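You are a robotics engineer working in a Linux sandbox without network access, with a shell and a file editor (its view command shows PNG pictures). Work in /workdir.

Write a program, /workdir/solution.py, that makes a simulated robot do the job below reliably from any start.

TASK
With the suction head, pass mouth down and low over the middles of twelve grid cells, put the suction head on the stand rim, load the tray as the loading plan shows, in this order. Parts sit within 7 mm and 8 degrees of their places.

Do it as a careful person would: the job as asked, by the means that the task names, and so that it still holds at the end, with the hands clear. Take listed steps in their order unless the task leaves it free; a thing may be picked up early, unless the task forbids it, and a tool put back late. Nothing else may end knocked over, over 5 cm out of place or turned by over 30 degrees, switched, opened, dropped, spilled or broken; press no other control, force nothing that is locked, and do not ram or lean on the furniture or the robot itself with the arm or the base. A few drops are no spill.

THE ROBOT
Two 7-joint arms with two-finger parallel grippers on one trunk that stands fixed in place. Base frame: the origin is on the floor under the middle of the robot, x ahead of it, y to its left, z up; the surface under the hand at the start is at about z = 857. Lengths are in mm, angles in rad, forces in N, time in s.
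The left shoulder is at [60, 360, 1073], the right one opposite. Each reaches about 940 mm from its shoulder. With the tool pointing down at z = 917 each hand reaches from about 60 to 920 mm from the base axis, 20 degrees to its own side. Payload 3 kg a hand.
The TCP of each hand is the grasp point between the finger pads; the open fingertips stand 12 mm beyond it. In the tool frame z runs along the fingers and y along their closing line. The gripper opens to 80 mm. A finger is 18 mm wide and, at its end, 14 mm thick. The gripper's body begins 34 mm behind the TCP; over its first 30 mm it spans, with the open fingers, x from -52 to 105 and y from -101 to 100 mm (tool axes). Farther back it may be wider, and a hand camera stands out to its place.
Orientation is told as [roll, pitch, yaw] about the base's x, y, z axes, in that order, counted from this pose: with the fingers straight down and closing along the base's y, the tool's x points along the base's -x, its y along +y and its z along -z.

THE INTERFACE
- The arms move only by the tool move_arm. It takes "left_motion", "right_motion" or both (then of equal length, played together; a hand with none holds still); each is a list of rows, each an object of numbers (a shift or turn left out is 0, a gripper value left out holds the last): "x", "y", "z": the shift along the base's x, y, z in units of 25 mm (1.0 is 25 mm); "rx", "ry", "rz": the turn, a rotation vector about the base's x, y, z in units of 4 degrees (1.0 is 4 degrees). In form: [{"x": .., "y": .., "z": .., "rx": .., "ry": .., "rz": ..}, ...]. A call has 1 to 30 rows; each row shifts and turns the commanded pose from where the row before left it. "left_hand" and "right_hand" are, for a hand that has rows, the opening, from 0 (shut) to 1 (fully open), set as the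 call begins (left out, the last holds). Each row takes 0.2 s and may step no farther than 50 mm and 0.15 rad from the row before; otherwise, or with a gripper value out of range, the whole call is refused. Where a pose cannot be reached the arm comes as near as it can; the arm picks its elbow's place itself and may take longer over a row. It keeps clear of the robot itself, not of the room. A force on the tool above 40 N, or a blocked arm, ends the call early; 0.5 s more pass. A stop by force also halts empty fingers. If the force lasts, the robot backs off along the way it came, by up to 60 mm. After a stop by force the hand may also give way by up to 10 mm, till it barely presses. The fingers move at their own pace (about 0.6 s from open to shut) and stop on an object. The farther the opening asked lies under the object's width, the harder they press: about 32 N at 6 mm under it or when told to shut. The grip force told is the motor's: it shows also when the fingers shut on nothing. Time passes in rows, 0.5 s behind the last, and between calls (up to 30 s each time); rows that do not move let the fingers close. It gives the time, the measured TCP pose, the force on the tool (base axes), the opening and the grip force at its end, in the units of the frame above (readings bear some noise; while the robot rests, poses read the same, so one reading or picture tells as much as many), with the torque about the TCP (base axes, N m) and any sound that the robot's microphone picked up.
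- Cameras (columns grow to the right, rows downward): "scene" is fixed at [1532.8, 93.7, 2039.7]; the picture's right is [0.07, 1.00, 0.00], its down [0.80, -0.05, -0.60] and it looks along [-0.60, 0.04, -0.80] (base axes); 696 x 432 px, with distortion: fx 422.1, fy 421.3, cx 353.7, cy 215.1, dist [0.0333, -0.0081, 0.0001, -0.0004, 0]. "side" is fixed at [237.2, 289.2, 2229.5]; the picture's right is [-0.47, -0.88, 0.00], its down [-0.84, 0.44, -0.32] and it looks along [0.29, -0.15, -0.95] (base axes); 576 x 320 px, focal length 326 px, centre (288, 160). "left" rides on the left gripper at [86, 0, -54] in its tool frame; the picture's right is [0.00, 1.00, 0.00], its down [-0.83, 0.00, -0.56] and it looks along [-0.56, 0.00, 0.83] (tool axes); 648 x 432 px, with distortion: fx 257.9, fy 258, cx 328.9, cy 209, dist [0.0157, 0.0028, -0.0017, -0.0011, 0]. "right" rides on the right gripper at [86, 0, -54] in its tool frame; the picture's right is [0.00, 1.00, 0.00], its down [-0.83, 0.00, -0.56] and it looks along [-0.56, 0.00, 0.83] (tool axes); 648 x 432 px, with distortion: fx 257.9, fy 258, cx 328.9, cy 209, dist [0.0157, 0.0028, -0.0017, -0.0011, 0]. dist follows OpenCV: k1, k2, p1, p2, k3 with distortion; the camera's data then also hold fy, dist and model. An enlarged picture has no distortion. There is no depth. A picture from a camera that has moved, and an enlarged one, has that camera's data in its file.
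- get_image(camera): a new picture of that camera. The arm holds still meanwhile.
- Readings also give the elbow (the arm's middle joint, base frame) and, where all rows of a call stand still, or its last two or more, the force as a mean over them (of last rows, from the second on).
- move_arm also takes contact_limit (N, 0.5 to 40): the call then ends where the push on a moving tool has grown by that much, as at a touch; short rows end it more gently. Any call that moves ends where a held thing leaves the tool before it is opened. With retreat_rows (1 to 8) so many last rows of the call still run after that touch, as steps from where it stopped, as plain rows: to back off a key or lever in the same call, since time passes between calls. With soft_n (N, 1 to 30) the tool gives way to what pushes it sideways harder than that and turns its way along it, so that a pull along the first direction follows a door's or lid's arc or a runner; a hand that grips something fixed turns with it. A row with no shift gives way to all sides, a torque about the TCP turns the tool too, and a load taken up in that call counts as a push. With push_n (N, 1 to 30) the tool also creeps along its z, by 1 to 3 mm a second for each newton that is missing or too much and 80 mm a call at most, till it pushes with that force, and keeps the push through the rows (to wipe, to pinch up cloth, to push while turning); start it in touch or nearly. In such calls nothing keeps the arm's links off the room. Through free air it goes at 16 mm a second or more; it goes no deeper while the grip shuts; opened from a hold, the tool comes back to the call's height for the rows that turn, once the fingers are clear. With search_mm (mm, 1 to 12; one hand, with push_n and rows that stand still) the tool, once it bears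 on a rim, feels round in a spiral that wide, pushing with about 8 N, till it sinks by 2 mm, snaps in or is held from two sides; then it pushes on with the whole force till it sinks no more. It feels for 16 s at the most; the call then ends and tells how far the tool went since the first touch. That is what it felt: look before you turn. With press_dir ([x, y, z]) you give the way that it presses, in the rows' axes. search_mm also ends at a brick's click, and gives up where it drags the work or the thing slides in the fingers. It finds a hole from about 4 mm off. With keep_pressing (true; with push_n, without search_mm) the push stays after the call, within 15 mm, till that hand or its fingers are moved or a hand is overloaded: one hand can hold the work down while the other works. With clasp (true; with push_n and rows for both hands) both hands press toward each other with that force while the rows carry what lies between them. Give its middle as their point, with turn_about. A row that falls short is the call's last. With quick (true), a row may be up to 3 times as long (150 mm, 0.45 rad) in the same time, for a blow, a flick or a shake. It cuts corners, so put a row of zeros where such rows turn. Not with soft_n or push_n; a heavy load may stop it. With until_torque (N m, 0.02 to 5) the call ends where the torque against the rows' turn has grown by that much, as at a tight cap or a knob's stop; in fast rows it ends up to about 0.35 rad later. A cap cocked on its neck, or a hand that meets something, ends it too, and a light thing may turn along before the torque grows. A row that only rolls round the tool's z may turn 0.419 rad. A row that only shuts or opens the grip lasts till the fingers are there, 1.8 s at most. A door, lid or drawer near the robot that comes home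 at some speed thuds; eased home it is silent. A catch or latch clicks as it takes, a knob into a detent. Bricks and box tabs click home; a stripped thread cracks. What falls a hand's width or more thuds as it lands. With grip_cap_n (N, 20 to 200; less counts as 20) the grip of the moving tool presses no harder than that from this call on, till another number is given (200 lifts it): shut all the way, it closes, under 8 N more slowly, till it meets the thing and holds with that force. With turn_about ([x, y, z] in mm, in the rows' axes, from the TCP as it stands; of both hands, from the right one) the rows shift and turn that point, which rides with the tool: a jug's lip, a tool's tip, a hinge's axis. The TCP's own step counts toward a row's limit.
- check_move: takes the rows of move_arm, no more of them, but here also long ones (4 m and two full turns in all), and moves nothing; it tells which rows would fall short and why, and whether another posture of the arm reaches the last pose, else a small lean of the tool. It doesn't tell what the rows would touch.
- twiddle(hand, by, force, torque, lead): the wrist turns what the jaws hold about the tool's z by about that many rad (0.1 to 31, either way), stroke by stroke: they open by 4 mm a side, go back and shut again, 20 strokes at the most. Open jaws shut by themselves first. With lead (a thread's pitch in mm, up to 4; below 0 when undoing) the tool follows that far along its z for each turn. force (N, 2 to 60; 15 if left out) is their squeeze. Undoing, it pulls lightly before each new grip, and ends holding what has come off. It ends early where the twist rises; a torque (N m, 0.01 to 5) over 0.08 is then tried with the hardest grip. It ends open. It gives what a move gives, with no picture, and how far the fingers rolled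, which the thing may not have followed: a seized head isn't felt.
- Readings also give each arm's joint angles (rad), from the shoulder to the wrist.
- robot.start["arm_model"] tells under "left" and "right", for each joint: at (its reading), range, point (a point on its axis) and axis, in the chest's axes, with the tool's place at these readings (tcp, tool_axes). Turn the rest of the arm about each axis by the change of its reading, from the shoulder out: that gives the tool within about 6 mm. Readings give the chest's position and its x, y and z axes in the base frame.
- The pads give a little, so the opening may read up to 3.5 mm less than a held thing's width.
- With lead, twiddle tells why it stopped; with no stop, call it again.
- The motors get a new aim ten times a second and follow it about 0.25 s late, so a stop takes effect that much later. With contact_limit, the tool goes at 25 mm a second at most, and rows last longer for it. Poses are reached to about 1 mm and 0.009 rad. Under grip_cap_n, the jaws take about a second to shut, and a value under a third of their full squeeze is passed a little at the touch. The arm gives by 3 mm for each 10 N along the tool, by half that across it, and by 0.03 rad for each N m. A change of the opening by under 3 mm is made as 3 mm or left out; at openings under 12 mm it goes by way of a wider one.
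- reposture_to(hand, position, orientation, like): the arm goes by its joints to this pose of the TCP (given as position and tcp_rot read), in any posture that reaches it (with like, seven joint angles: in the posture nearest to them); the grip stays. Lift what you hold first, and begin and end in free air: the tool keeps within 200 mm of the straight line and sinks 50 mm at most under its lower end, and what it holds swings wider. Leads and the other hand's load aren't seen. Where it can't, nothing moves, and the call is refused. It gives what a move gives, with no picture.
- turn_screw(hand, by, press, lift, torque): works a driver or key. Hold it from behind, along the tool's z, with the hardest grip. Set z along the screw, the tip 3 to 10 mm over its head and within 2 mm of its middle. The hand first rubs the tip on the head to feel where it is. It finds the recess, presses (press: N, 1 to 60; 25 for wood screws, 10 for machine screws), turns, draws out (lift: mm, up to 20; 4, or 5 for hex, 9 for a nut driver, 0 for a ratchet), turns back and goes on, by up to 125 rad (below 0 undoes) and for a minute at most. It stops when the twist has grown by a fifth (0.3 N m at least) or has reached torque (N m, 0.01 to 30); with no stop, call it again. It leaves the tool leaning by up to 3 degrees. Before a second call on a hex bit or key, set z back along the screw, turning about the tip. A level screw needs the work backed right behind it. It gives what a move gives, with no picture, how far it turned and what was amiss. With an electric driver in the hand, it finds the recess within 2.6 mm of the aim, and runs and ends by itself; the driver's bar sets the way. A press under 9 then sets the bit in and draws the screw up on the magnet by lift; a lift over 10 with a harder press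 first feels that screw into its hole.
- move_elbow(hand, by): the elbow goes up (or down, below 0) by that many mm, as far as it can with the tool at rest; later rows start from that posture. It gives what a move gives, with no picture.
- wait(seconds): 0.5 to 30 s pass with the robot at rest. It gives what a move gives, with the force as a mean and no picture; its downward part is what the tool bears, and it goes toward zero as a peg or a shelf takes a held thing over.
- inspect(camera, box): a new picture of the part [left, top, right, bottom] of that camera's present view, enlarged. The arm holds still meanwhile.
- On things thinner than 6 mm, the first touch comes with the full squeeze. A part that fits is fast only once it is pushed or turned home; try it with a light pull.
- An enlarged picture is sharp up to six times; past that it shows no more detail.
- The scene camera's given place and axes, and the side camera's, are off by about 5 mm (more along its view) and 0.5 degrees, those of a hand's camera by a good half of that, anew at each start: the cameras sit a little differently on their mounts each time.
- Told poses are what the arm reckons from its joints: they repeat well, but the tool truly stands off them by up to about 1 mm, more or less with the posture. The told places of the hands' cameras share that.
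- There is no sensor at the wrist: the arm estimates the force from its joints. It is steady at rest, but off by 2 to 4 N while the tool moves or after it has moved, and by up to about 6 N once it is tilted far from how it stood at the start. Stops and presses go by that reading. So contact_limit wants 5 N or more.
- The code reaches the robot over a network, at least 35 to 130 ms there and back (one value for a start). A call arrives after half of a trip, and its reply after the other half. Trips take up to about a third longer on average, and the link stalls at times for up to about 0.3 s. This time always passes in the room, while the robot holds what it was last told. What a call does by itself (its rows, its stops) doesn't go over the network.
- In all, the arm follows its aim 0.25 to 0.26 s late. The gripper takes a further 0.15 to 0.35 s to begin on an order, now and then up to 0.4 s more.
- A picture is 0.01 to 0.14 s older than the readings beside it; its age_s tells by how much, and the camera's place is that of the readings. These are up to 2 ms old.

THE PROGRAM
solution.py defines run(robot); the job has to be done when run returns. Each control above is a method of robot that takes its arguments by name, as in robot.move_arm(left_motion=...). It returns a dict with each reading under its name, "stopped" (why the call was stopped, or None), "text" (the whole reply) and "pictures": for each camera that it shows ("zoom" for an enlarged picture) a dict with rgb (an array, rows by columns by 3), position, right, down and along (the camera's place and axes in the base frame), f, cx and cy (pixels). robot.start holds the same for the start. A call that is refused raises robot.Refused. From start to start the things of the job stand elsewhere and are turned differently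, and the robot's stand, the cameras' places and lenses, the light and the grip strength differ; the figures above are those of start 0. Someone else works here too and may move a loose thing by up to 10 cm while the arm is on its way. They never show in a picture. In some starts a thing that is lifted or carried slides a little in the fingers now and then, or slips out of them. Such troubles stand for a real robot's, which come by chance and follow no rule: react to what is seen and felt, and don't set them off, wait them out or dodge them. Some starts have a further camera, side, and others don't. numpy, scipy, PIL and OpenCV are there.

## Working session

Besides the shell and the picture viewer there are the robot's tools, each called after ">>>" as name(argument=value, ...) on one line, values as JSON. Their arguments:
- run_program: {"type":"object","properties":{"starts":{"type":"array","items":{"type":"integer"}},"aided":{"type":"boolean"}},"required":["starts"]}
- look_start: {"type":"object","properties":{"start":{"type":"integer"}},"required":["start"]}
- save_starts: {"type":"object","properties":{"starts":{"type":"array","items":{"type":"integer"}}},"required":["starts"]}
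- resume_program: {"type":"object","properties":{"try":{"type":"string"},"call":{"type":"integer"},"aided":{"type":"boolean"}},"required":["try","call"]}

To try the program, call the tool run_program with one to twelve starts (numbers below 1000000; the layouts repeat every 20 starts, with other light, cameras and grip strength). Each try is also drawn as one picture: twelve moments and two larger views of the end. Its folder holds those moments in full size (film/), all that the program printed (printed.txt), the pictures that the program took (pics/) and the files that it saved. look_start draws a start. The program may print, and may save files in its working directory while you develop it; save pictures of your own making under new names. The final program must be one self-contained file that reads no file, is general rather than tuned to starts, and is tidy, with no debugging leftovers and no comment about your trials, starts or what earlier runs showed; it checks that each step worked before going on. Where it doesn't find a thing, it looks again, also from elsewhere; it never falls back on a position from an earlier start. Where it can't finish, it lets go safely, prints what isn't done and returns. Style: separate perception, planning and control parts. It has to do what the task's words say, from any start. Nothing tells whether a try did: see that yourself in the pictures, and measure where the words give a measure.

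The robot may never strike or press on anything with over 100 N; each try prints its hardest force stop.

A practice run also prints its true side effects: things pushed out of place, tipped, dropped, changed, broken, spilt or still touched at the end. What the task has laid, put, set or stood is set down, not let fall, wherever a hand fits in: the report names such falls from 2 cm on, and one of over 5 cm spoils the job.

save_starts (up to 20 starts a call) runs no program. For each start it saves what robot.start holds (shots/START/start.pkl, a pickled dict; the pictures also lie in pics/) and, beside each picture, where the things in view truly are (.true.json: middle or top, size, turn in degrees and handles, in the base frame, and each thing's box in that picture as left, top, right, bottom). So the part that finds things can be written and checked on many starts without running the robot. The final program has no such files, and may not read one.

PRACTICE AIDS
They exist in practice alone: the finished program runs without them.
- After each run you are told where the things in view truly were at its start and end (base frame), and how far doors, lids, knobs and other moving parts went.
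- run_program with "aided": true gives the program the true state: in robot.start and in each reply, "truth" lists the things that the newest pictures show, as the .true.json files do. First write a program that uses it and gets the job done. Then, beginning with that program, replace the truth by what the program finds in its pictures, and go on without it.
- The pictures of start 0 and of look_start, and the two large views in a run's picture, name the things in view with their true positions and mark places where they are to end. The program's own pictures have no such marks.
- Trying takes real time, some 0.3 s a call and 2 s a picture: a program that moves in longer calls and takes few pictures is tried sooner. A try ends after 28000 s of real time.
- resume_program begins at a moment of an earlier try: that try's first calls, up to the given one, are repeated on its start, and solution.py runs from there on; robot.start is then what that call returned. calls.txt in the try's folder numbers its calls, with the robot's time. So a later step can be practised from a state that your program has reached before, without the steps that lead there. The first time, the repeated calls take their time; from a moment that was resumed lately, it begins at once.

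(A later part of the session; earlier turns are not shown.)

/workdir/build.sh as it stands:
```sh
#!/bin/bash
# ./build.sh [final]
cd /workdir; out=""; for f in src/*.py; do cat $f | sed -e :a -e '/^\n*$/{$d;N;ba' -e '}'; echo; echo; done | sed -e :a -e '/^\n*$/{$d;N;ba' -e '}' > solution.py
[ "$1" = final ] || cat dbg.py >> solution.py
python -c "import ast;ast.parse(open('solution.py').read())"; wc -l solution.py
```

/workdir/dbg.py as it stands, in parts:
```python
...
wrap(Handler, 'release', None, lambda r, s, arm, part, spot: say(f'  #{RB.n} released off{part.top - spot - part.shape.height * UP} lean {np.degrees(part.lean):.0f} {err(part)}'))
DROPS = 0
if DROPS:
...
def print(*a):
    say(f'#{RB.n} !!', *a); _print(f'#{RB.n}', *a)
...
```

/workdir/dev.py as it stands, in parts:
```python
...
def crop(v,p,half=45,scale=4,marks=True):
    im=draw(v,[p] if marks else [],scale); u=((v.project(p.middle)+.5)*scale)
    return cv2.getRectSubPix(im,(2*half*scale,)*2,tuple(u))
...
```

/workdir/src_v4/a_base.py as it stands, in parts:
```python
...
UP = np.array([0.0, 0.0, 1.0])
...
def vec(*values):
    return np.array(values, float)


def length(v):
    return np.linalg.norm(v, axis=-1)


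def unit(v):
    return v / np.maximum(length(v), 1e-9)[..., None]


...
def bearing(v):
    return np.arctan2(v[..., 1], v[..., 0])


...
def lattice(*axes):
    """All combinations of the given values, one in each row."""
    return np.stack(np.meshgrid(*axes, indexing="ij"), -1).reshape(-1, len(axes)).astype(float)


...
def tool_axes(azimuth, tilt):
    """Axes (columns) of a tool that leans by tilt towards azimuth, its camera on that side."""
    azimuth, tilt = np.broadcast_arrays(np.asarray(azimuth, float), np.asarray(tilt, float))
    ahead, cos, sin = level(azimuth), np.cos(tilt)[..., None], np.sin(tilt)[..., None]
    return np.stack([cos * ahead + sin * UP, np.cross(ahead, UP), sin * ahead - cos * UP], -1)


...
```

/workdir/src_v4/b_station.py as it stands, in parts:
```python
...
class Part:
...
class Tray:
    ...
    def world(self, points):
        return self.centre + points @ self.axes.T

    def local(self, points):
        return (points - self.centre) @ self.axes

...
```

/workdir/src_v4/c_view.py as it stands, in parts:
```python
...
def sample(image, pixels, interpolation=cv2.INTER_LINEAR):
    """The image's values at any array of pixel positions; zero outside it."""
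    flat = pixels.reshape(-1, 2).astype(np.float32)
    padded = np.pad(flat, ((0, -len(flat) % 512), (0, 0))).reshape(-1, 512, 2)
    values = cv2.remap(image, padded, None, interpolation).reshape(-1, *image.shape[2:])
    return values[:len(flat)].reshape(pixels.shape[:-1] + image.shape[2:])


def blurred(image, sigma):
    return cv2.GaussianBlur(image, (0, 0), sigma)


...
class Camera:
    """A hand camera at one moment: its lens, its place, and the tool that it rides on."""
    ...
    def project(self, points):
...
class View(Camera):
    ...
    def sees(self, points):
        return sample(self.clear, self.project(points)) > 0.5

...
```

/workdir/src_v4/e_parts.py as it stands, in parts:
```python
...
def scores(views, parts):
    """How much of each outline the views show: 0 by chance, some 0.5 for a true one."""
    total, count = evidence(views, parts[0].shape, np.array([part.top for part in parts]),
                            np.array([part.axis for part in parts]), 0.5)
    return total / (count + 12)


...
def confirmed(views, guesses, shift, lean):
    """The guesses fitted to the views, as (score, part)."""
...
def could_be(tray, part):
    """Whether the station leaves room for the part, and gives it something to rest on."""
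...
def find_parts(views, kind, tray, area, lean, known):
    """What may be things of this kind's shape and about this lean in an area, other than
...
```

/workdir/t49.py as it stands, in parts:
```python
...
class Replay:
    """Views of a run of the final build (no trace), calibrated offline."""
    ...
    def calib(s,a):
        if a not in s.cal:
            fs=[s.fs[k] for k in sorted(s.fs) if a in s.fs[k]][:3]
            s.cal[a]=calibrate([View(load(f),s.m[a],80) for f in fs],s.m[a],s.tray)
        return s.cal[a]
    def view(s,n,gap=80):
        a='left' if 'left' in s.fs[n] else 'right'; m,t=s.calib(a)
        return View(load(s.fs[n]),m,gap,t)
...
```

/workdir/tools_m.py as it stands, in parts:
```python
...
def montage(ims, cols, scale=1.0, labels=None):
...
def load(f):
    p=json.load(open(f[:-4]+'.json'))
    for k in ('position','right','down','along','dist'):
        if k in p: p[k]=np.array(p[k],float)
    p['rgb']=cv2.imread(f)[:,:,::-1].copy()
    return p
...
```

```bash
cd /workdir && sed -i 's/^DROPS = 0/DROPS = 1/' dbg.py && ./build.sh && cat lg.sh
```

```text
2030 solution.py
#!/bin/bash
# lg.sh runprefix from to
awk -v a=$2 -v b=$3 '{ if (match($0,/#[0-9]+/)) n=substr($0,RSTART+1,RLENGTH-1)+0; if (n>=a && n<=b) print }' runs/$1/log.txt | grep -v "tray change" | sed 's/  */ /g; s/\[ /[/g; s/ \]/]/g; s/true tilt/tt/' | cut -c1-${4:-200}
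```

>>> run_program(starts=[16,10,3,18], aided=true)

```text
start 16: the simulator could not run this start; take another

start 10: the simulator could not run this start; take another

start 3: the simulator could not run this start; take another

start 18: the program ran to its end; ended at 1534 s after 594 calls; force stops 0; side effects: none; picture: runs/026_start18/film.png
truly, at the start (base frame, mm): suction head middle [693.0, -468.0, 890.0], turned 178.0 degrees; steel cell grid middle [802.0, -198.0, 817.0], turned -90.0 degrees; stand rim top [850.0, -472.0, 860.0], turned -90.0 degrees; aluminium blank middle [542.0, 215.0, 902.0], turned -51.0 degrees; aluminium blank middle [798.0, 245.0, 900.0], turned 115.0 degrees; aluminium blank middle [862.0, 453.0, 900.0], turned 58.0 degrees; aluminium blank middle [861.0, 372.0, 900.0], turned 129.0 degrees; aluminium blank middle [806.0, 161.0, 900.0], turned 178.0 degrees; aluminium blank middle [747.0, 362.0, 900.0], turned -148.0 degrees; brass blank middle [890.0, 240.0, 900.0], turned -125.0 degrees; brass blank middle [537.0, 382.0, 900.0], turned 126.0 degrees; machined bush middle [533.0, -923.0, 902.0], turned -90.0 degrees; machined bush middle [500.0, -806.0, 899.0], turned -110.0 degrees; machined bush middle [418.0, -878.0, 899.0], turned 54.0 degrees; gauge power key middle [674.0, 520.0, 1021.0], slid to -0.0 (shut 0.0, open 2.0); marker pen middle [530.0, 600.0, 879.0], turned -98.0 degrees
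truly, at the end (base frame, mm): suction head middle [693.0, -468.0, 890.0], turned 178.0 degrees; steel cell grid middle [802.0, -198.0, 817.0], turned -90.0 degrees; stand rim top [850.0, -472.0, 860.0], turned -90.0 degrees; aluminium blank middle [637.0, -232.0, 825.0], turned -148.0 degrees; aluminium blank middle [772.0, -296.0, 825.0], turned -12.0 degrees; aluminium blank middle [636.0, -295.0, 825.0], turned -61.0 degrees; aluminium blank middle [705.0, -297.0, 825.0], turned 54.0 degrees; aluminium blank middle [771.0, -230.0, 825.0], turned 152.0 degrees; aluminium blank middle [704.0, -231.0, 825.0], turned 112.0 degrees; brass blank middle [703.0, -169.0, 825.0], turned -145.0 degrees; brass blank middle [637.0, -168.0, 825.0], turned 18.0 degrees; machined bush middle [901.0, -296.0, 824.0], turned -36.0 degrees; machined bush middle [833.0, -232.0, 824.0], turned 38.0 degrees; machined bush middle [834.0, -296.0, 824.0], turned 139.0 degrees; press lever middle [714.0, 686.0, 1143.0], turned to -0.0 degrees (shut 0.0, open 70.0); marker pen middle [530.0, 600.0, 879.0], turned -98.0 degrees
truly, parts that move: gauge power key slides from 0 (shut) to 2 (open) mm: -0 at the start, -0 to -0 on the way, -0 at the end; vent button slides from 0 (shut) to 3 (open) mm: -0 at the start, -0 to -0 on the way, -0 at the end; sliding carrier plate slides from 0 (shut) to 240 (open) mm: 0 at the start, 0 to 0 on the way, 0 at the end; gauge carriage slides from 0 (shut) to 85 (open) mm: 0 at the start, 0 to 0 on the way, 0 at the end; gauge plunger slides from 0 (shut) to 25 (open) mm: -0 at the start, -0 to -0 on the way, -0 at the end; press lever turns from 0 (shut) to 70 (open) degrees: -0 at the start, -0 to -0 on the way, -0 at the end; parts scale tare button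 slides from 0 (shut) to 2 (open) mm: -0 at the start, -0 to -0 on the way, -0 at the end; abrasive disc turns from 0 (shut) to 360 (open) degrees: 0 at the start, 0 to 0 on the way, 0 at the end
#63 the bush is not where it was
#83 the bush slipped out
#125 the aluminium blank slipped out
#168 the aluminium blank slipped out
#209 the aluminium blank slipped out
#266 the aluminium blank slipped out
#307 the brass blank slipped out
#345 the bush slipped out
#402 the aluminium blank slipped out
#442 the aluminium blank slipped out
#490 the bush slipped out
#529 the aluminium blank slipped out
#566 the aluminium blank slipped out
#594 done
```

```bash
cd /workdir; ls -d runs/026*; for d in runs/026*; do echo $d $(ls $d | tr '\n' ' '); done; df -h /workdir /tmp | cat; free -g; du -sh runs
```

```text
runs/026_start10
runs/026_start16
runs/026_start18
runs/026_start3
runs/026_start10 pics printed.txt solution.py
runs/026_start16 pics printed.txt solution.py
runs/026_start18 calls.txt film film.png log.txt pics printed.txt solution.py views.pkl
runs/026_start3 pics printed.txt solution.py
Filesystem      Size  Used Avail Use% Mounted on
/dev/vda        252G  5.0G   77G   7% /
/dev/vda        252G  5.0G   77G   7% /
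               total        used        free      shared  buff/cache   available
Mem:               3           0           3           0           0           3
Swap:              0           0           0
3.4G	runs
```

```bash
cd /workdir && ./build.sh final; for s in 10 16 3; do echo == $s; cat runs/026_start$s/printed.txt | tail -30; ls runs/026_start$s/pics | wc -l; ls -l --time-style=full-iso runs/026_start$s/pics | awk '{print $7,$9}' | sort | sed -n '2p;$p'; done; ls -l --time-style=full-iso runs/026_start18 | awk '{print $7,$9}'; ls -l --time-style=full-iso runs/026_start18/pics | awk '{print $7,$9}' | sort | sed -n '2p;$p'; tail -1 runs/026_start18/log.txt
```

```text
1935 solution.py
== 10
#64 the bush slipped out
#106 the bush slipped out
128
00:00:00.000000000 000_left.json
00:00:00.000000000 178_left.png
== 16
#58 the bush is not where it was
#78 the bush slipped out
#118 the aluminium blank slipped out
#178 the aluminium blank slipped out
#218 the brass blank slipped out
#280 the aluminium blank slipped out
#322 the bush slipped out
#362 the aluminium blank slipped out
#397 no clear way for the brass blank
#437 the bush slipped out
#482 the brass blank slipped out
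#527 the bush slipped out
382
00:00:00.000000000 000_left.json
00:00:00.000000000 595_right.png
== 3
#58 the bush is not where it was
#79 the bush slipped out
118
00:00:00.000000000 000_left.json
00:00:00.000000000 157_right.png
 
00:00:00.000000000 calls.txt
05:57:35.692103212 film
00:00:00.000000000 film.png
05:56:30.823092684 log.txt
05:56:24.881943712 pics
05:56:30.820106126 printed.txt
04:58:15.139085380 solution.py
05:56:30.844106125 views.pkl
00:00:00.000000000 000_left.json
00:00:00.000000000 641_right.png
end t1534 calls 594 cpu 558
```

```bash
cd /workdir && ls -ld --time-style=full-iso runs/026_start*/pics runs/026_start*/printed.txt runs/026_start*/ | awk '{print $7,$9}'; cat > t50.py <<'E'
from dev import *
ims=[];lab=[]
for s in (10,16,3):
    fs=sorted([f for f in glob.glob(f'runs/026_start{s}/pics/*.png') if '/000' not in f],key=lambda f:int(f.split('/')[-1].split('_')[0]))
    print(s)
    for f in fs[-9:]:
        cam=Camera(load(f),np.zeros(6)); z=cam.tool_axes[:,2]
        print('  ',f.split('/')[-1],cam.tool_point,round(float(np.arccos(-z[2])),2),round(float(bearing(z)),2))
    ims+=[cv2.imread(f) for f in fs[-3:]]; lab+=[f'{s} {f.split("/")[-1]}' for f in fs[-3:]]
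cv2.imwrite('v/a.png',montage(ims,3,0.75,lab))
E
python t50.py; ps aux --sort=-%cpu | head -5 | cut -c1-200
```

```text
04:58:10.936263301 runs/026_start10/
05:49:01.043446700 runs/026_start10/pics
05:11:35.892227152 runs/026_start10/printed.txt
04:58:15.856263081 runs/026_start16/
06:02:33.380089843 runs/026_start16/pics
05:52:19.548117410 runs/026_start16/printed.txt
05:57:39.708103032 runs/026_start18/
05:56:24.881943712 runs/026_start18/pics
05:56:30.820106126 runs/026_start18/printed.txt
04:58:15.064263116 runs/026_start3/
05:45:01.325119293 runs/026_start3/pics
05:10:18.816230613 runs/026_start3/printed.txt
10
   161_left.png [ 458.3  298.8 1059.2] 0.55 1.14
   163_left.png [ 665.3  341.1 1058.5] 0.55 -0.02
   165_left.png [ 668.6  155.  1058.9] 0.55 -0.33
   167_left.png [ 672.3  -35.7 1059.7] 0.55 -0.56
   169_left.png [ 657.1 -209.  1058.7] 0.55 -0.76
   172_left.png [ 735.7 -112.2 1058.5] 0.55 -0.63
   174_left.png [ 804.3    5.8 1059.5] 0.55 -0.44
   176_left.png [ 861.   160.8 1058.8] 0.55 -0.23
   178_left.png [ 884.6  341.4 1058.6] 0.55 -0.03
16
   579_right.png [ 645.4  -89.  1058.5] 0.55 0.44
   581_right.png [ 769.3  -87.5 1059.1] 0.55 0.36
   583_right.png [ 766.5 -204.6 1059.4] 0.55 0.22
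   585_right.png [ 627.2 -219.7  927.4] 0.55 0.25
   587_right.png [ 648.2 -108.3  927.3] 0.55 0.4
   589_right.png [ 607.3 -212.6 1089.1] 0.55 -1.01
   591_right.png [ 595.6   13.1 1088.7] 0.55 -0.66
   593_right.png [ 742.2  -25.  1089.4] 0.54 -0.69
   595_right.png [ 806.9 -217.5 1089. ] 0.55 -0.97
3
   137_right.png [ 462.6  167.3 1059. ] 0.55 0.92
   139_right.png [ 684.2  173.1 1059.3] 0.55 0.71
   141_right.png [ 679.4  -18.5 1059. ] 0.55 0.5
   147_right.png [ 675.  -207.7 1058.8] 0.55 0.23
   149_right.png [ 673.3 -394.5 1058.7] 0.55 -0.05
   151_right.png [ 883.7 -394.1 1059.5] 0.55 -0.03
   153_right.png [ 872.  -211.8 1058.8] 0.55 0.17
   155_right.png [ 823.   -48.3 1059.4] 0.55 0.39
   157_right.png [ 757.    81.3 1059.1] 0.55 0.56
USER       PID %CPU %MEM    VSZ   RSS TTY      STAT START   TIME COMMAND
root      3979  0.6  0.0      0     0 ?        I    Dec24   5:00 [kdamond.0]
root         1  0.4  0.3  66292 13696 ?        S<Ll Dec24   3:49 /process_api --firecracker-init --addr 0.0.0.0:2024 --max-ws-buffer-size 32768 --block-local-connections --log-vsock-port 5002 --contro
root        51  0.0  0.0      0     0 ?        S    Dec24   0:44 [kswapd0]
```

View /workdir/v/a.png

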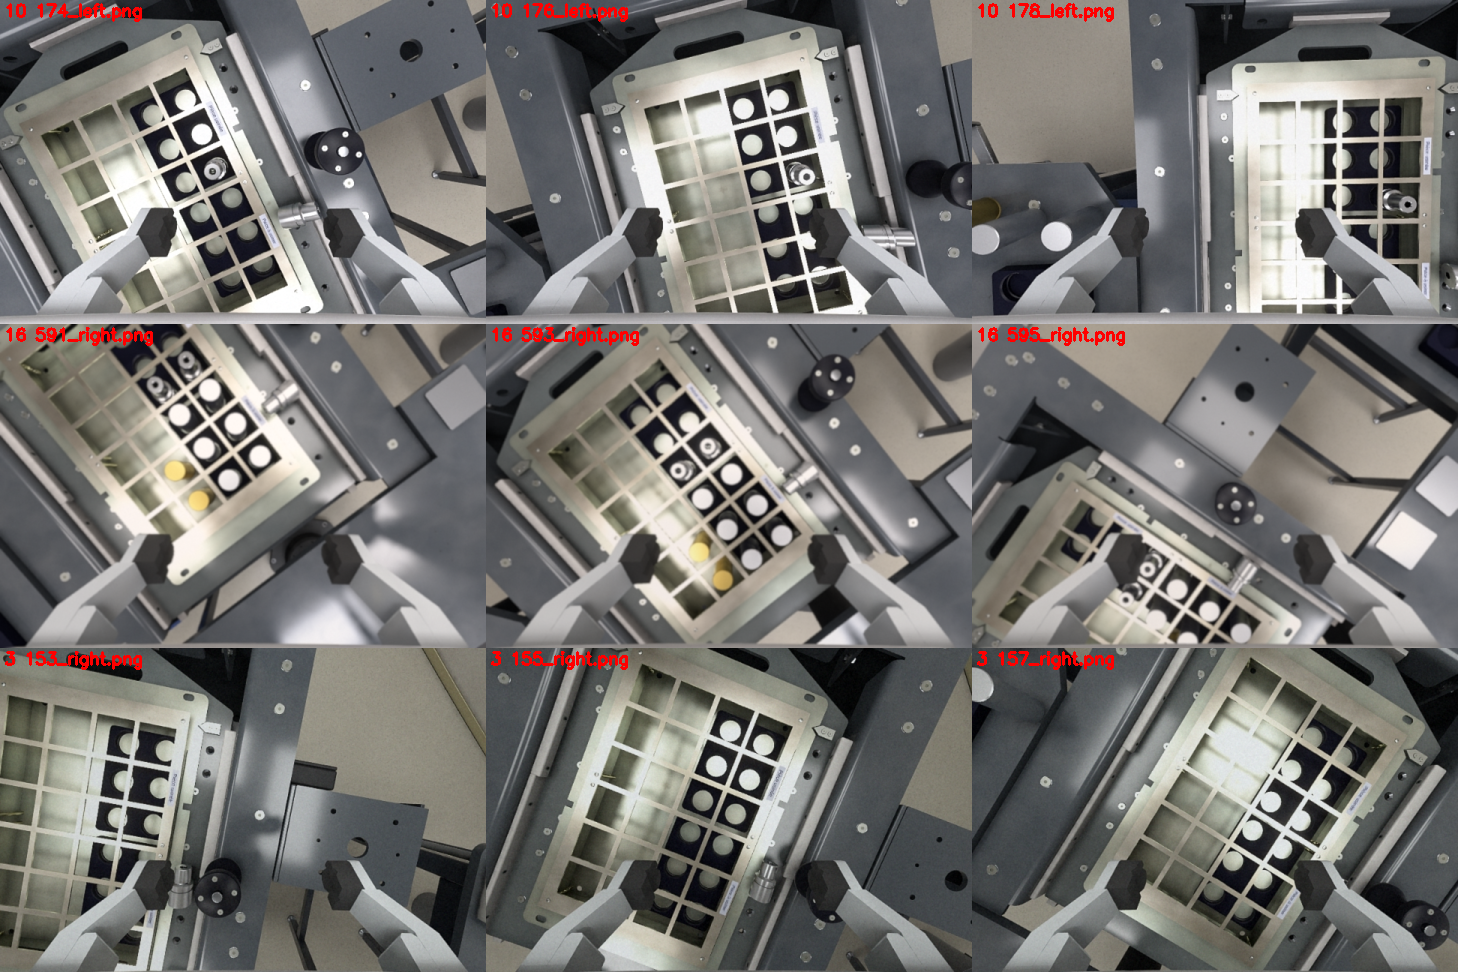

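```bash
cd /workdir && sed -n 1,45p src/b_station.py && sed -n 86,200p src/b_station.py; cat > t51.py <<'E'
from dev import *
for s,a in ((10,118),(3,88),(16,570)):
    fs=sorted([f for f in glob.glob(f'runs/026_start{s}/pics/*.png') if '/000' not in f],key=lambda f:int(f.split('/')[-1].split('_')[0]))
    print(s)
    for f in fs:
        if int(f.split('/')[-1].split('_')[0])>=a:
            cam=Camera(load(f),np.zeros(6)); z=cam.tool_axes[:,2]
            print('  ',f.split('/')[-1][:-4],cam.tool_point.round().astype(int),end=';')
    print()
E
python t51.py
```

```text
# =============================================================================
# What is known beforehand: the gripper, the parts, the tray and its station
# =============================================================================

# One finger in the tool frame, y counted from the face of its pad.
FINGER_PIECES = (lattice((-10, 10), (-1, 15.5), (-7, 11.5)),
                 np.r_[lattice((-10, 10), (7, 17), (-5,)), lattice((-12, 12), (11, 28), (-25,))],
                 lattice((-12, 12), (2, 28), (-25, -38)))
PAD_EDGES = np.array([[(8.55, 9.55, -3), (8.55, 9.4, 8)], [(6, 8.1, -5.4), (-6, 8.1, -5.4)],
                      [(8.55, 3, 10.1), (8.55, 8.5, 10.1)], [(-8.5, 3, -5.4), (-8.5, 7, -5.4)]])
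FULL_GAP = 80.0


@dataclass(frozen=True)
class Shape:
    """A turned thing. Profile and rings (its sharp edges) are (radius, height over its foot)."""
    profile: tuple
    rings: tuple
    grip_width: float
    grip_depth: float
    reversible: bool = False
    black: bool = False

    @property
    def height(self):
        return self.profile[-1][1]

    @property
    def radius(self):
        return max(radius for radius, _ in self.profile)


BLANK = Shape(profile=((17.5, 0), (17.5, 59), (16.9, 60)), rings=((17.5, 0.6), (17.2, 59.6)),
              grip_width=35, grip_depth=2, reversible=True)
BUSH = Shape(profile=((17.5, 0), (17.5, 35.8), (13, 39.5), (13, 57), (12.4, 58)),
             rings=((17.5, 0.6), (17.5, 24.3), (17.5, 35.8), (13.1, 39.7), (12.8, 57.4), (6, 58.3)),
             grip_width=26, grip_depth=1)
HEAD = Shape(profile=((26.5, 0), (27.7, 2), (27.3, 5), (21.5, 15), (14.8, 27), (13.1, 38), (13.5, 49.2),
                      (28.3, 49.3), (28.3, 59), (28.1, 60)),
             rings=((27.5, 0.6), (28.3, 49.3), (28.2, 59.6), (6.1, 64.6)),
             grip_width=56.5, grip_depth=3, black=True)
SHAPES = {"aluminium blank": BLANK, "brass blank": BLANK, "bush": BUSH, "ringed bush": BUSH,
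          "suction head": HEAD}


# The station is drawn in the tray's frame: origin on top of the grid's middle, x away from
# the robot. Cells are (row from the front edge, column from the left).
CELLS = [(row, column) for row in range(6) for column in range(4)]
NEST_CELLS = [cell for cell in CELLS if cell[1] >= 2]
CELL_PITCH, CELL_HALF = vec(65.84, 64.39), vec(28.7, 28.5)
HOLE_PITCH, HOLE_RADIUS = vec(67.45, 65.0), 18.6
FLOOR, NEST, PLATE, RAIL, RIM, BENCH, CARRIER = -45.0, -35.0, -7.0, 6.0, 20.0, 30.0, 43.0      # heights
# Areas are (x from, x to, y from, y to); boxes add (z from, z to).
GRID_AREA = (-224, 224, -145, 147)
PLATE_AREA = (-305, 280, -205, 205)                                    # round the grid
WELL_AREA = (-335, 330, -228, 228)                                     # between the rims
STAND_AREA = (-335, 400, -315, 315)
RIM_AREAS = ((-335, 400, -315, -230), (-335, 400, 230, 315))
BENCH_AREAS = ((-560, -335, -1000, 1000), (-560, 0, 315, 1000), (0, 110, 365, 1000),
               (-560, -228, -1000, -315), (-560, 115, -1000, -600))
CARRIER_AREAS = ((-260, 0, 340, 530), (-330, -60, -810, -610))
HOME_AREAS = {BLANK: (-440, 130, 290, 700), BUSH: (-540, 10, -820, -540), HEAD: (-270, 130, -330, -110)}
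STATION_AREA = (-560, 260, -900, 900)
SPARE_AREA = (-470, -385, -520, 260)                                   # bare bench
LEVELS = ([(BENCH + 1, area) for area in BENCH_AREAS] + [(RIM, area) for area in RIM_AREAS]
          + [(CARRIER, area) for area in CARRIER_AREAS]
          + [(1, WELL_AREA), (PLATE - 1, WELL_AREA), (NEST, GRID_AREA), (FLOOR, GRID_AREA)])
HEAD_REST = vec(48, -273, RIM)
FURNITURE = np.array([(-184, 13, 641, 801, 0, 72),                     # gauge: base
                      (-93, 1, 657, 700, 177, 197),                    # gauge: handle
                      (-150, 12, 682, 756, 100, 245),                  # gauge: carriage and dial
                      (-45, -9, 704, 740, 0, 330),                     # gauge: column
                      (-230, 110, 825, 990, 0, 480),                   # press
                      (155, 205, 635, 695, -100, 330),                 # post of the plan board
                      (-88, 85, -940, -712, 0, 108),                   # deburrer
                      (-28, 90, -712, -600, 0, 66),                    # socket and cable
                      (10, 75, -680, -625, 0, 88),                     # plug
                      (-395, -150, -990, -800, 0, 58)], float)         # scale
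BOARD_MIDDLE, BOARD_AXES = vec(175, 658, 320), turn(0.32 * UP) @ turn(vec(0, 0.42, 0))
BOARD_BOX = vec(-10, 25, -195, 195, -160, 165)                         # the plan board, in its own axes


def inside(points, area, margin=0.0):
    x, y = points[..., 0], points[..., 1]
    return ((x > area[0] + margin) & (x < area[1] - margin)
            & (y > area[2] + margin) & (y < area[3] - margin))


def distance_from(box, points):
    return length(np.maximum(np.maximum(box[0::2] - points, points - box[1::2]), 0))


def overlap(a, b):
    return max(a[0], b[0]), min(a[1], b[1]), max(a[2], b[2]), min(a[3], b[3])


def widened(area, margin):
    return np.add(area[:4], (-margin, margin, -margin, margin))


@dataclass
class Tray:
    """Where the grid is, and how far its two loose nest plates sit off their places."""
    centre: np.ndarray
    yaw: float
    nests: np.ndarray

    @classmethod
    def from_numbers(cls, numbers):
        return cls(numbers[:3], numbers[3] / 1000, numbers[4:8].reshape(2, 2))

    @property
    def numbers(self):
        return np.r_[self.centre, self.yaw * 1000, self.nests.ravel()]

    @property
    def axes(self):
        return turn(self.yaw * UP)

    def world(self, points):
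        return self.centre + points @ self.axes.T

    def local(self, points):
        return (points - self.centre) @ self.axes

    def middles(self, cells):
        rows, columns = np.array(cells).T
        return self.world(np.c_[np.c_[rows - 2.5, 1.5 - columns] * CELL_PITCH, 0 * rows])

    def holes(self, cells):
        rows, columns = np.array(cells).T
        plates = np.c_[3 * (rows // 3) - 1.5, 0 * rows - 1] * CELL_PITCH + self.nests[rows // 3]
        within = np.c_[rows % 3 - 1, 2.5 - columns] * HOLE_PITCH
        return self.world(np.c_[plates + within, 0 * rows + FLOOR])

    def seat(self, cell):
        """Where the foot of a part belongs in this cell."""
        return self.holes([cell])[0] if cell in NEST_CELLS else self.middles([cell])[0] + FLOOR * UP

    def open_above(self, points, margin):
        """Whether the grid has an opening over these points."""
        local = self.local(points)[..., :2]
        off = (local % CELL_PITCH) - CELL_PITCH / 2
        return (abs(off) < CELL_HALF - margin).all(-1) & (abs(local) < CELL_PITCH * (3, 2)).all(-1)

    def hides(self, points, eye):
        """Whether the grid or its nests may be in the way from the eye to these points."""
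        depth = self.centre[2] - points[..., 2]
        if depth.max() <= 0:
            return depth > 0
        sight = eye - points
        at_grid = points + sight * (depth / sight[..., 2])[..., None]
        below = (depth > 0) & inside(self.local(at_grid), GRID_AREA)
        return below & ((depth > 2 - NEST) | ~self.open_above(at_grid, 0))
10
   118_right [ 470 -543 1000];   120_right [ 470 -542  926];   123_right [ 470 -542  952];   134_left [ 657    1 1059];   136_left [ 655  119 1060];   138_left [ 778  117 1059];   140_left [ 781   -2 1059];   143_left [ 603 -101 1089];   148_left [ 613  122 1090];   150_left [ 787  138 1089];   152_left [ 710  -34 1089];   155_left [ 451 -222 1059];   157_left [ 444  -28 1059];   159_left [ 411  174 1080];   161_left [ 458  299 1059];   163_left [ 665  341 1059];   165_left [ 669  155 1059];   167_left [ 672  -36 1060];   169_left [ 657 -209 1059];   172_left [ 736 -112 1058];   174_left [ 804    6 1059];   176_left [ 861  161 1059];   178_left [ 885  341 1059];
3
   088_right [ 454 -508  999];   090_right [ 454 -507  925];   093_right [ 453 -508  950];   102_right [ 669 -173 1059];   105_right [ 672  -55 1060];   107_right [ 795  -52 1058];   109_right [ 794 -170 1060];   113_left [566  20 928];   115_left [663  77 927];   122_right [ 632 -177 1089];   124_right [ 620   47 1089];   126_right [ 734   -8 1089];   128_right [ 801 -190 1089];   131_right [ 477 -354 1059];   133_right [ 421 -224 1080];   135_right [ 455  -26 1058];   137_right [ 463  167 1059];   139_right [ 684  173 1059];   141_right [ 679  -19 1059];   147_right [ 675 -208 1059];   149_right [ 673 -395 1059];   151_right [ 884 -394 1059];   153_right [ 872 -212 1059];   155_right [ 823  -48 1059];   157_right [ 757   81 1059];
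16
   577_right [ 642 -207 1059];   579_right [ 645  -89 1059];   581_right [ 769  -88 1059];   583_right [ 766 -205 1059];   585_right [ 627 -220  927];   587_right [ 648 -108  927];   589_right [ 607 -213 1089];   591_right [ 596   13 1089];   593_right [ 742  -25 1089];   595_right [ 807 -218 1089];
```

```bash
cd /workdir && nproc && cat > t52.py <<'E'
from t49 import *
import resource
def rss(): return resource.getrusage(resource.RUSAGE_SELF).ru_maxrss//1024
CASES={10:('left',(134,136,138,140),(143,148,150,152),(155,157,159,161,163,165,167,169,172,174,176,178)),
       3:('right',(102,105,107,109),(122,124,126,128),(131,133,135,137,139,141,147,149,151,153,155,157)),
       16:('right',(577,579,581,583),(589,591,593,595),())}
if __name__=='__main__':
  for s,(a,v1,v2,v3) in CASES.items():
    R=Replay(f'runs/026_start{s}'); m,t=R.calib(a); vs=[R.view(n) for n in v1]
    c=t.local(np.mean([v.origin for v in vs],0)); area=(c[0]-125,c[0]+125,c[1]-125,c[1]+125)
    print(s,'area',np.round(area),'rss',rss())
    for lean in (0,np.pi/2,.5,1.):
        t0=time.process_time(); f=find_parts(vs,'bush',t,area,lean,[])
        print('  lean',round(lean,2),f'{time.process_time()-t0:.0f}s',rss(),[(round(float(m),2),t.local(p.middle).round().tolist(),p.axis.round(2).tolist()) for m,p in f][:4],flush=True)
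E
timeout 550 python t52.py
```

```text
2
10 area [-170.   80. -232.   18.] rss 260
  lean 0 45s 260 [(0.55, [30.0, -95.0, -17.0], [0.0, 0.0, 1.0])]
  lean 1.57 63s 260 []
  lean 0.5 81s 260 []
  lean 1.0 98s 260 []
3 area [-154.   96. -271.  -21.] rss 342
  lean 0 47s 342 []
  lean 1.57 63s 342 [(0.21, [-118.0, -43.0, 3.0], [-1.0, 0.02, -0.03])]
  lean 0.5 63s 342 []
  lean 1.0 76s 342 []
```

```bash
cd /workdir; uptime; ps aux --sort=-rss | head -6 | cut -c1-160; free -m; cat > t53.py <<'E'
from t52 import *
import cProfile,pstats
a,v1,_,_=CASES[10]
t0=time.time(); R=Replay('runs/026_start10'); m,t=R.calib(a); vs=[R.view(n) for n in v1]; print('setup',time.time()-t0)
c=t.local(np.mean([v.origin for v in vs],0)); area=(c[0]-125,c[0]+125,c[1]-125,c[1]+125)
pr=cProfile.Profile(); t0=time.time(); p0=time.process_time(); pr.enable(); f=find_parts(vs,'bush',t,area,0,[]); pr.disable()
print('wall',time.time()-t0,'cpu',time.process_time()-p0, resource.getrusage(resource.RUSAGE_SELF))
pstats.Stats(pr).sort_stats('tottime').print_stats(8)
E
timeout 500 python t53.py | cut -c1-260
```

```text
 07:39:11 up 15:34,  0 users,  load average: 0.80, 0.97, 1.58
USER       PID %CPU %MEM    VSZ   RSS TTY      STAT START   TIME COMMAND
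root         1  0.4  0.3  66292 13708 ?        S<Ll Dec24   3:50 /process_api --firecracker-init --addr 0.0.0.0:2024 --max-ws-buffer-size 32768 --block-local-co
agent     8547  0.0  0.1   7112  4212 ?        R    07:39   0:00 ps aux --sort=-rss
agent      445  0.0  0.0   6264  3752 ?        Ss   Dec24   0:00 bash /dev/fd/3
agent     8542  0.0  0.0   6264  3488 ?        S    07:39   0:00 bash /dev/fd/3
               total        used        free      shared  buff/cache   available
Mem:            3984         334        3582          13         306        3650
Swap:              0           0           0
setup 3.2405529022216797
wall 45.517629623413086 cpu 45.577062977 resource.struct_rusage(ru_utime=49.158544, ru_stime=0.40805199999999997, ru_maxrss=266660, ru_ixrss=0, ru_idrss=0, ru_isrss=0, ru_minflt=106403, ru_majflt=46, ru_nswap=0, ru_inblock=33936, ru_oublock=40, ru_msgsnd=0, ru
         8937387 function calls (8937385 primitive calls) in 45.518 seconds

   Ordered by: internal time
   List reduced from 276 to 8 due to restriction <8>

   ncalls  tottime  percall  cumtime  percall filename:lineno(function)
     6078   13.217    0.002   28.884    0.005 src/e_parts.py:18(outline)
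    14040    7.825    0.001    8.900    0.001 src/c_view.py:43(project)
    61681    3.776    0.000    3.776    0.000 {method 'reduce' of 'numpy.ufunc' objects}
     4936    2.435    0.000    4.762    0.001 src/b_station.py:180(open_above)
    30390    1.295    0.000    1.295    0.000 {built-in method numpy._core._multiarray_umath.interp}
     9872    1.075    0.000    1.330    0.000 src/b_station.py:163(local)
     6078    1.057    0.000    6.897    0.001 src/b_station.py:186(hides)
     9432    1.008    0.000    1.008    0.000 {remap}
```

```bash
cd /workdir && cat > t54.py <<'E'
from t52 import *
ims=[]
GUESS={10:(-65,-178,12),3:(-128,-182,12),16:(-100,-180,12)}
out={}
for s,(a,v1,v2,v3) in CASES.items():
    R=Replay(f'runs/026_start{s}'); m,t=R.calib(a); vs=[R.view(n) for n in v1]
    # top-down rectified views at z=+12
    for v in vs[:4]:
        xs=np.arange(0,-220,-.6); ys=np.arange(-100,-260,-.6)
        P=t.world(lattice(xs,ys,(12,))).reshape(len(xs),len(ys),3)
        im=sample(v.rgb,v.project(P),cv2.INTER_CUBIC).clip(0,255).astype(np.uint8)[:,:,::-1].copy(); ims.append(im)
cv2.imwrite('v/a.png',montage(ims,6))
E
timeout 500 python t54.py
```

```text
(no output)
```

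View /workdir/v/a.png

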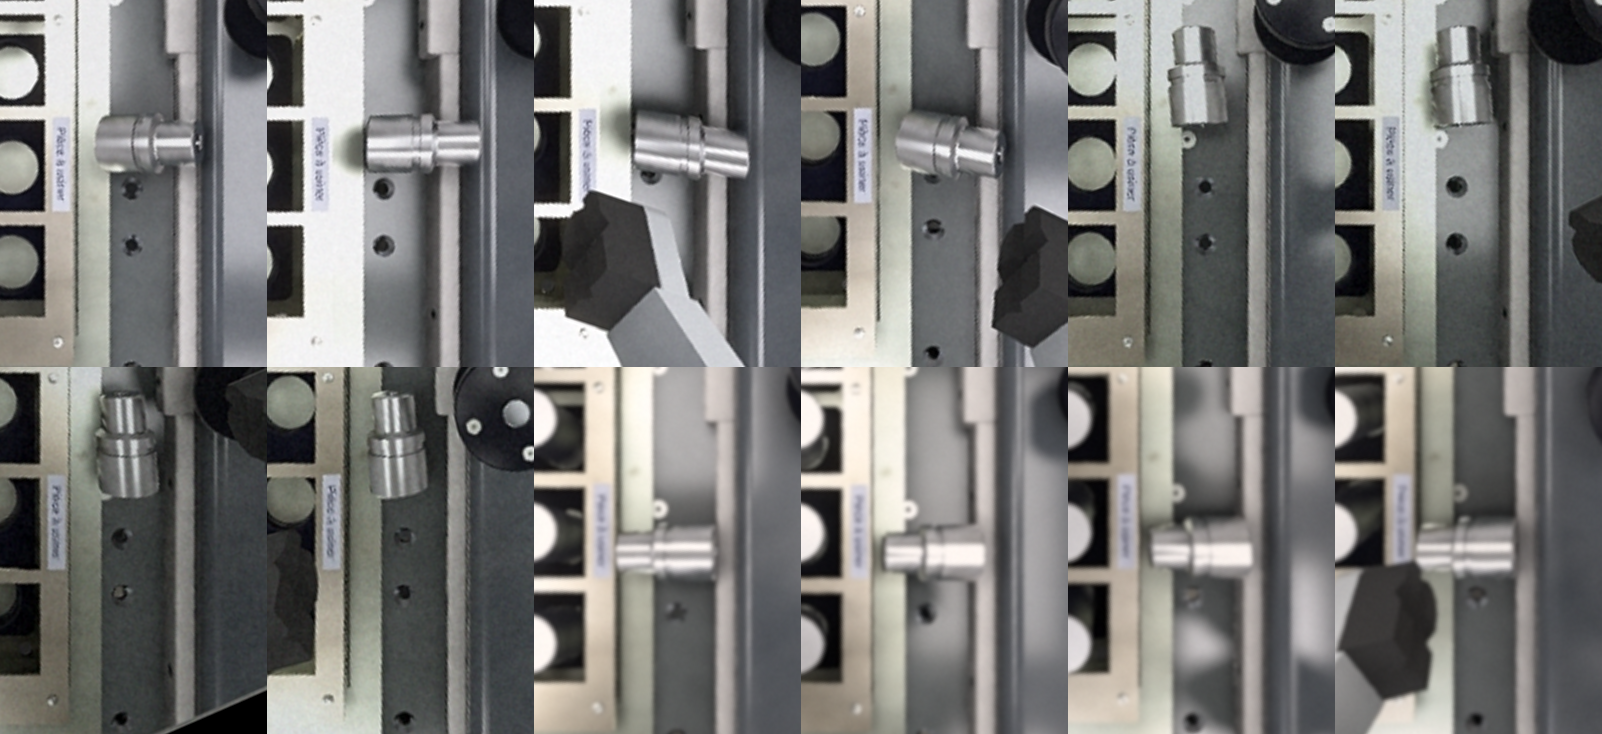

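```bash
cd /workdir && cat > t55.py <<'E'
from t52 import *
ims=[]
GUESS={10:((-86,-187,16),(0,-1,.25)),3:((-45,-178,8),(1,0,0)),16:((-111,-180,8),(0,1,0))}
TRUE={}
for s,(a,v1,v2,v3) in CASES.items():
    R=Replay(f'runs/026_start{s}'); m,t=R.calib(a); vs=[R.view(n) for n in v1]
    c,ax=GUESS[s]; ax=unit(vec(*ax)); g=Part('bush',t.world(vec(*c))+29*ax,ax)
    best=max((confirmed(vs,[replace(g,top=g.top+dz*UP)],vec(2.5,2.5,3),.1)[0] for dz in (-6,-3,0,3,6)),key=lambda x:x[0])
    sc,p=best; TRUE[s]=(p.top,p.axis)
    print(s,round(sc,2),t.local(p.middle),p.axis.round(2),'bottom',round(p.bottom-t.centre[2],1),'could be',could_be(t,p),[round(float(scores([v],[p])[0]),2) for v in vs])
    ims+=[crop(v,p,32,4) for v in vs]
pickle.dump(TRUE,open('gutter.pkl','wb'))
cv2.imwrite('v/a.png',montage(ims,6))
E
timeout 500 python t55.py
```

```text
10 0.15 [ -83.7 -190.4    9.6] [ 0.1 -0.9  0.4] bottom -17.3 could be True [0.12, 0.2, 0.19, 0.06]
3 0.16 [ -46.3 -176.5    5.8] [1.  0.1 0. ] bottom -12.8 could be True [0.23, 0.09, 0.14, 0.11]
16 0.16 [-104.1 -178.4    7.7] [-0.1  1.   0.1] bottom -11.8 could be True [0.14, 0.09, 0.18, 0.15]
```

View /workdir/v/a.png

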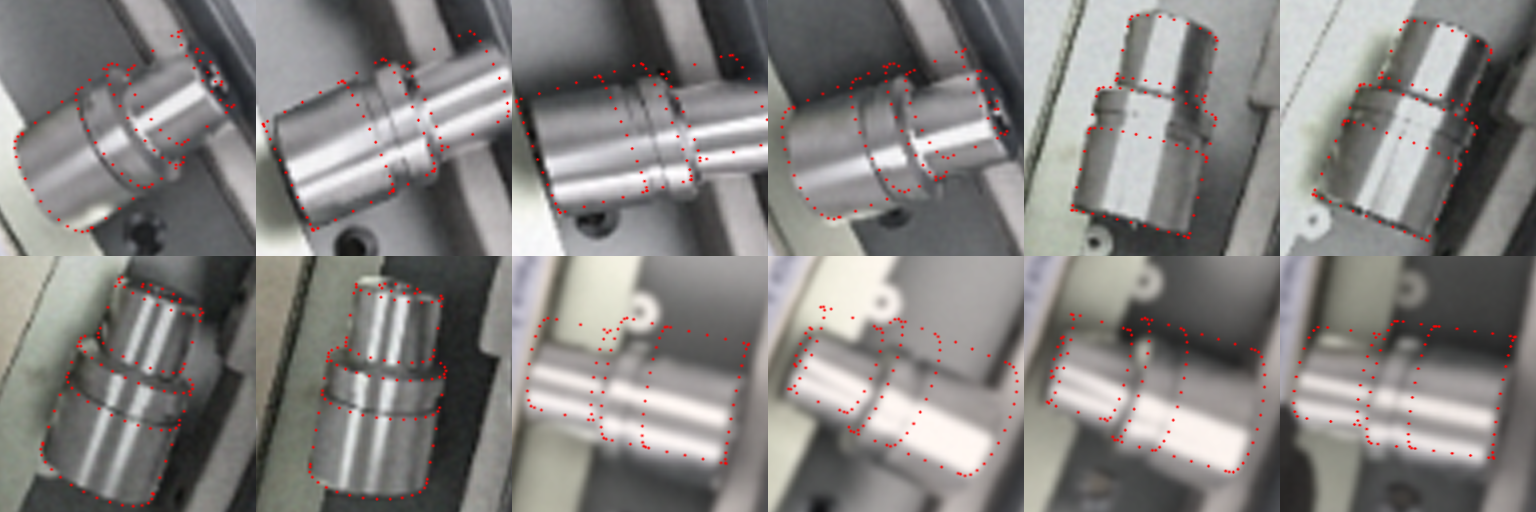

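```bash
cd /workdir && cat > t56.py <<'E'
from t52 import *
R=Replay('runs/026_start16'); m,t=R.calib('right'); vs=[R.view(n) for n in (585,587)]; far=[R.view(n) for n in CASES[16][1]]
res=[]
for dx in (-4,0,4):
  for z in (3,8):
    ax=vec(0,1,0); g=Part('bush',t.world(vec(-111+dx,-180,z))+29*ax,ax)
    res+=confirmed(vs,[g],vec(2.5,2.5,3),.1)
for sc,p in sorted(res,key=lambda x:-x[0]): print(round(sc,2),t.local(p.middle),p.axis.round(2),round(p.bottom-t.centre[2],1),[round(float(scores([v],[p])[0]),2) for v in vs+far])
sc,p=max(res,key=lambda x:x[0])
ims=[crop(v,p,55,4) for v in vs]+[crop(v,p,55,4,False) for v in vs]
top=montage(ims,4)
# repeatability of pictures from the same pose
R=Replay('runs/025_start20016'); m,t=R.calib('left')
xs=np.arange(330,-430,-2.); ys=np.arange(560,-320,-2.); P=t.world(lattice(xs,ys,(10,))).reshape(len(xs),len(ys),3)
ims=[]
for a,b in ((328,674),(322,668)):
    u,w=R.view(a),R.view(b); A,B=(sample(blurred(v.rgb,1.),v.project(P)) for v in (u,w)); ok=u.sees(P)&w.sees(P)
    ims+=[B[:,:,::-1].clip(0,255).astype(np.uint8),(np.clip(length(A-B)*4,0,255)*ok).astype(np.uint8)]
bot=montage(ims,4)
cv2.imwrite('v/a.png',montage([top,bot],1))
E
timeout 500 python t56.py
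```

```text
0.23 [-109.7 -182.    -6.6] [-0.   1.   0.1] -25.7 [0.21, 0.21, 0.03, 0.14, 0.24, 0.11]
0.22 [-109.8 -182.1   -6.6] [-0.   1.   0.1] -25.6 [0.21, 0.2, 0.03, 0.14, 0.24, 0.1]
0.22 [-110.6 -179.1    2.2] [-0.   1.   0.1] -18.2 [0.14, 0.26, 0.03, 0.18, 0.02, 0.04]
0.21 [-110.5 -179.1    2.2] [0.  1.  0.1] -18.3 [0.14, 0.25, 0.03, 0.18, 0.02, 0.04]
0.18 [-110.6 -180.9    8. ] [-0.   1.  -0.1] -12.2 [0.1, 0.25, -0.02, 0.21, 0.11, 0.04]
0.17 [-110.9 -181.6    4.9] [0.  1.  0.2] -19.1 [0.14, 0.17, 0.14, 0.16, 0.12, -0.01]
```

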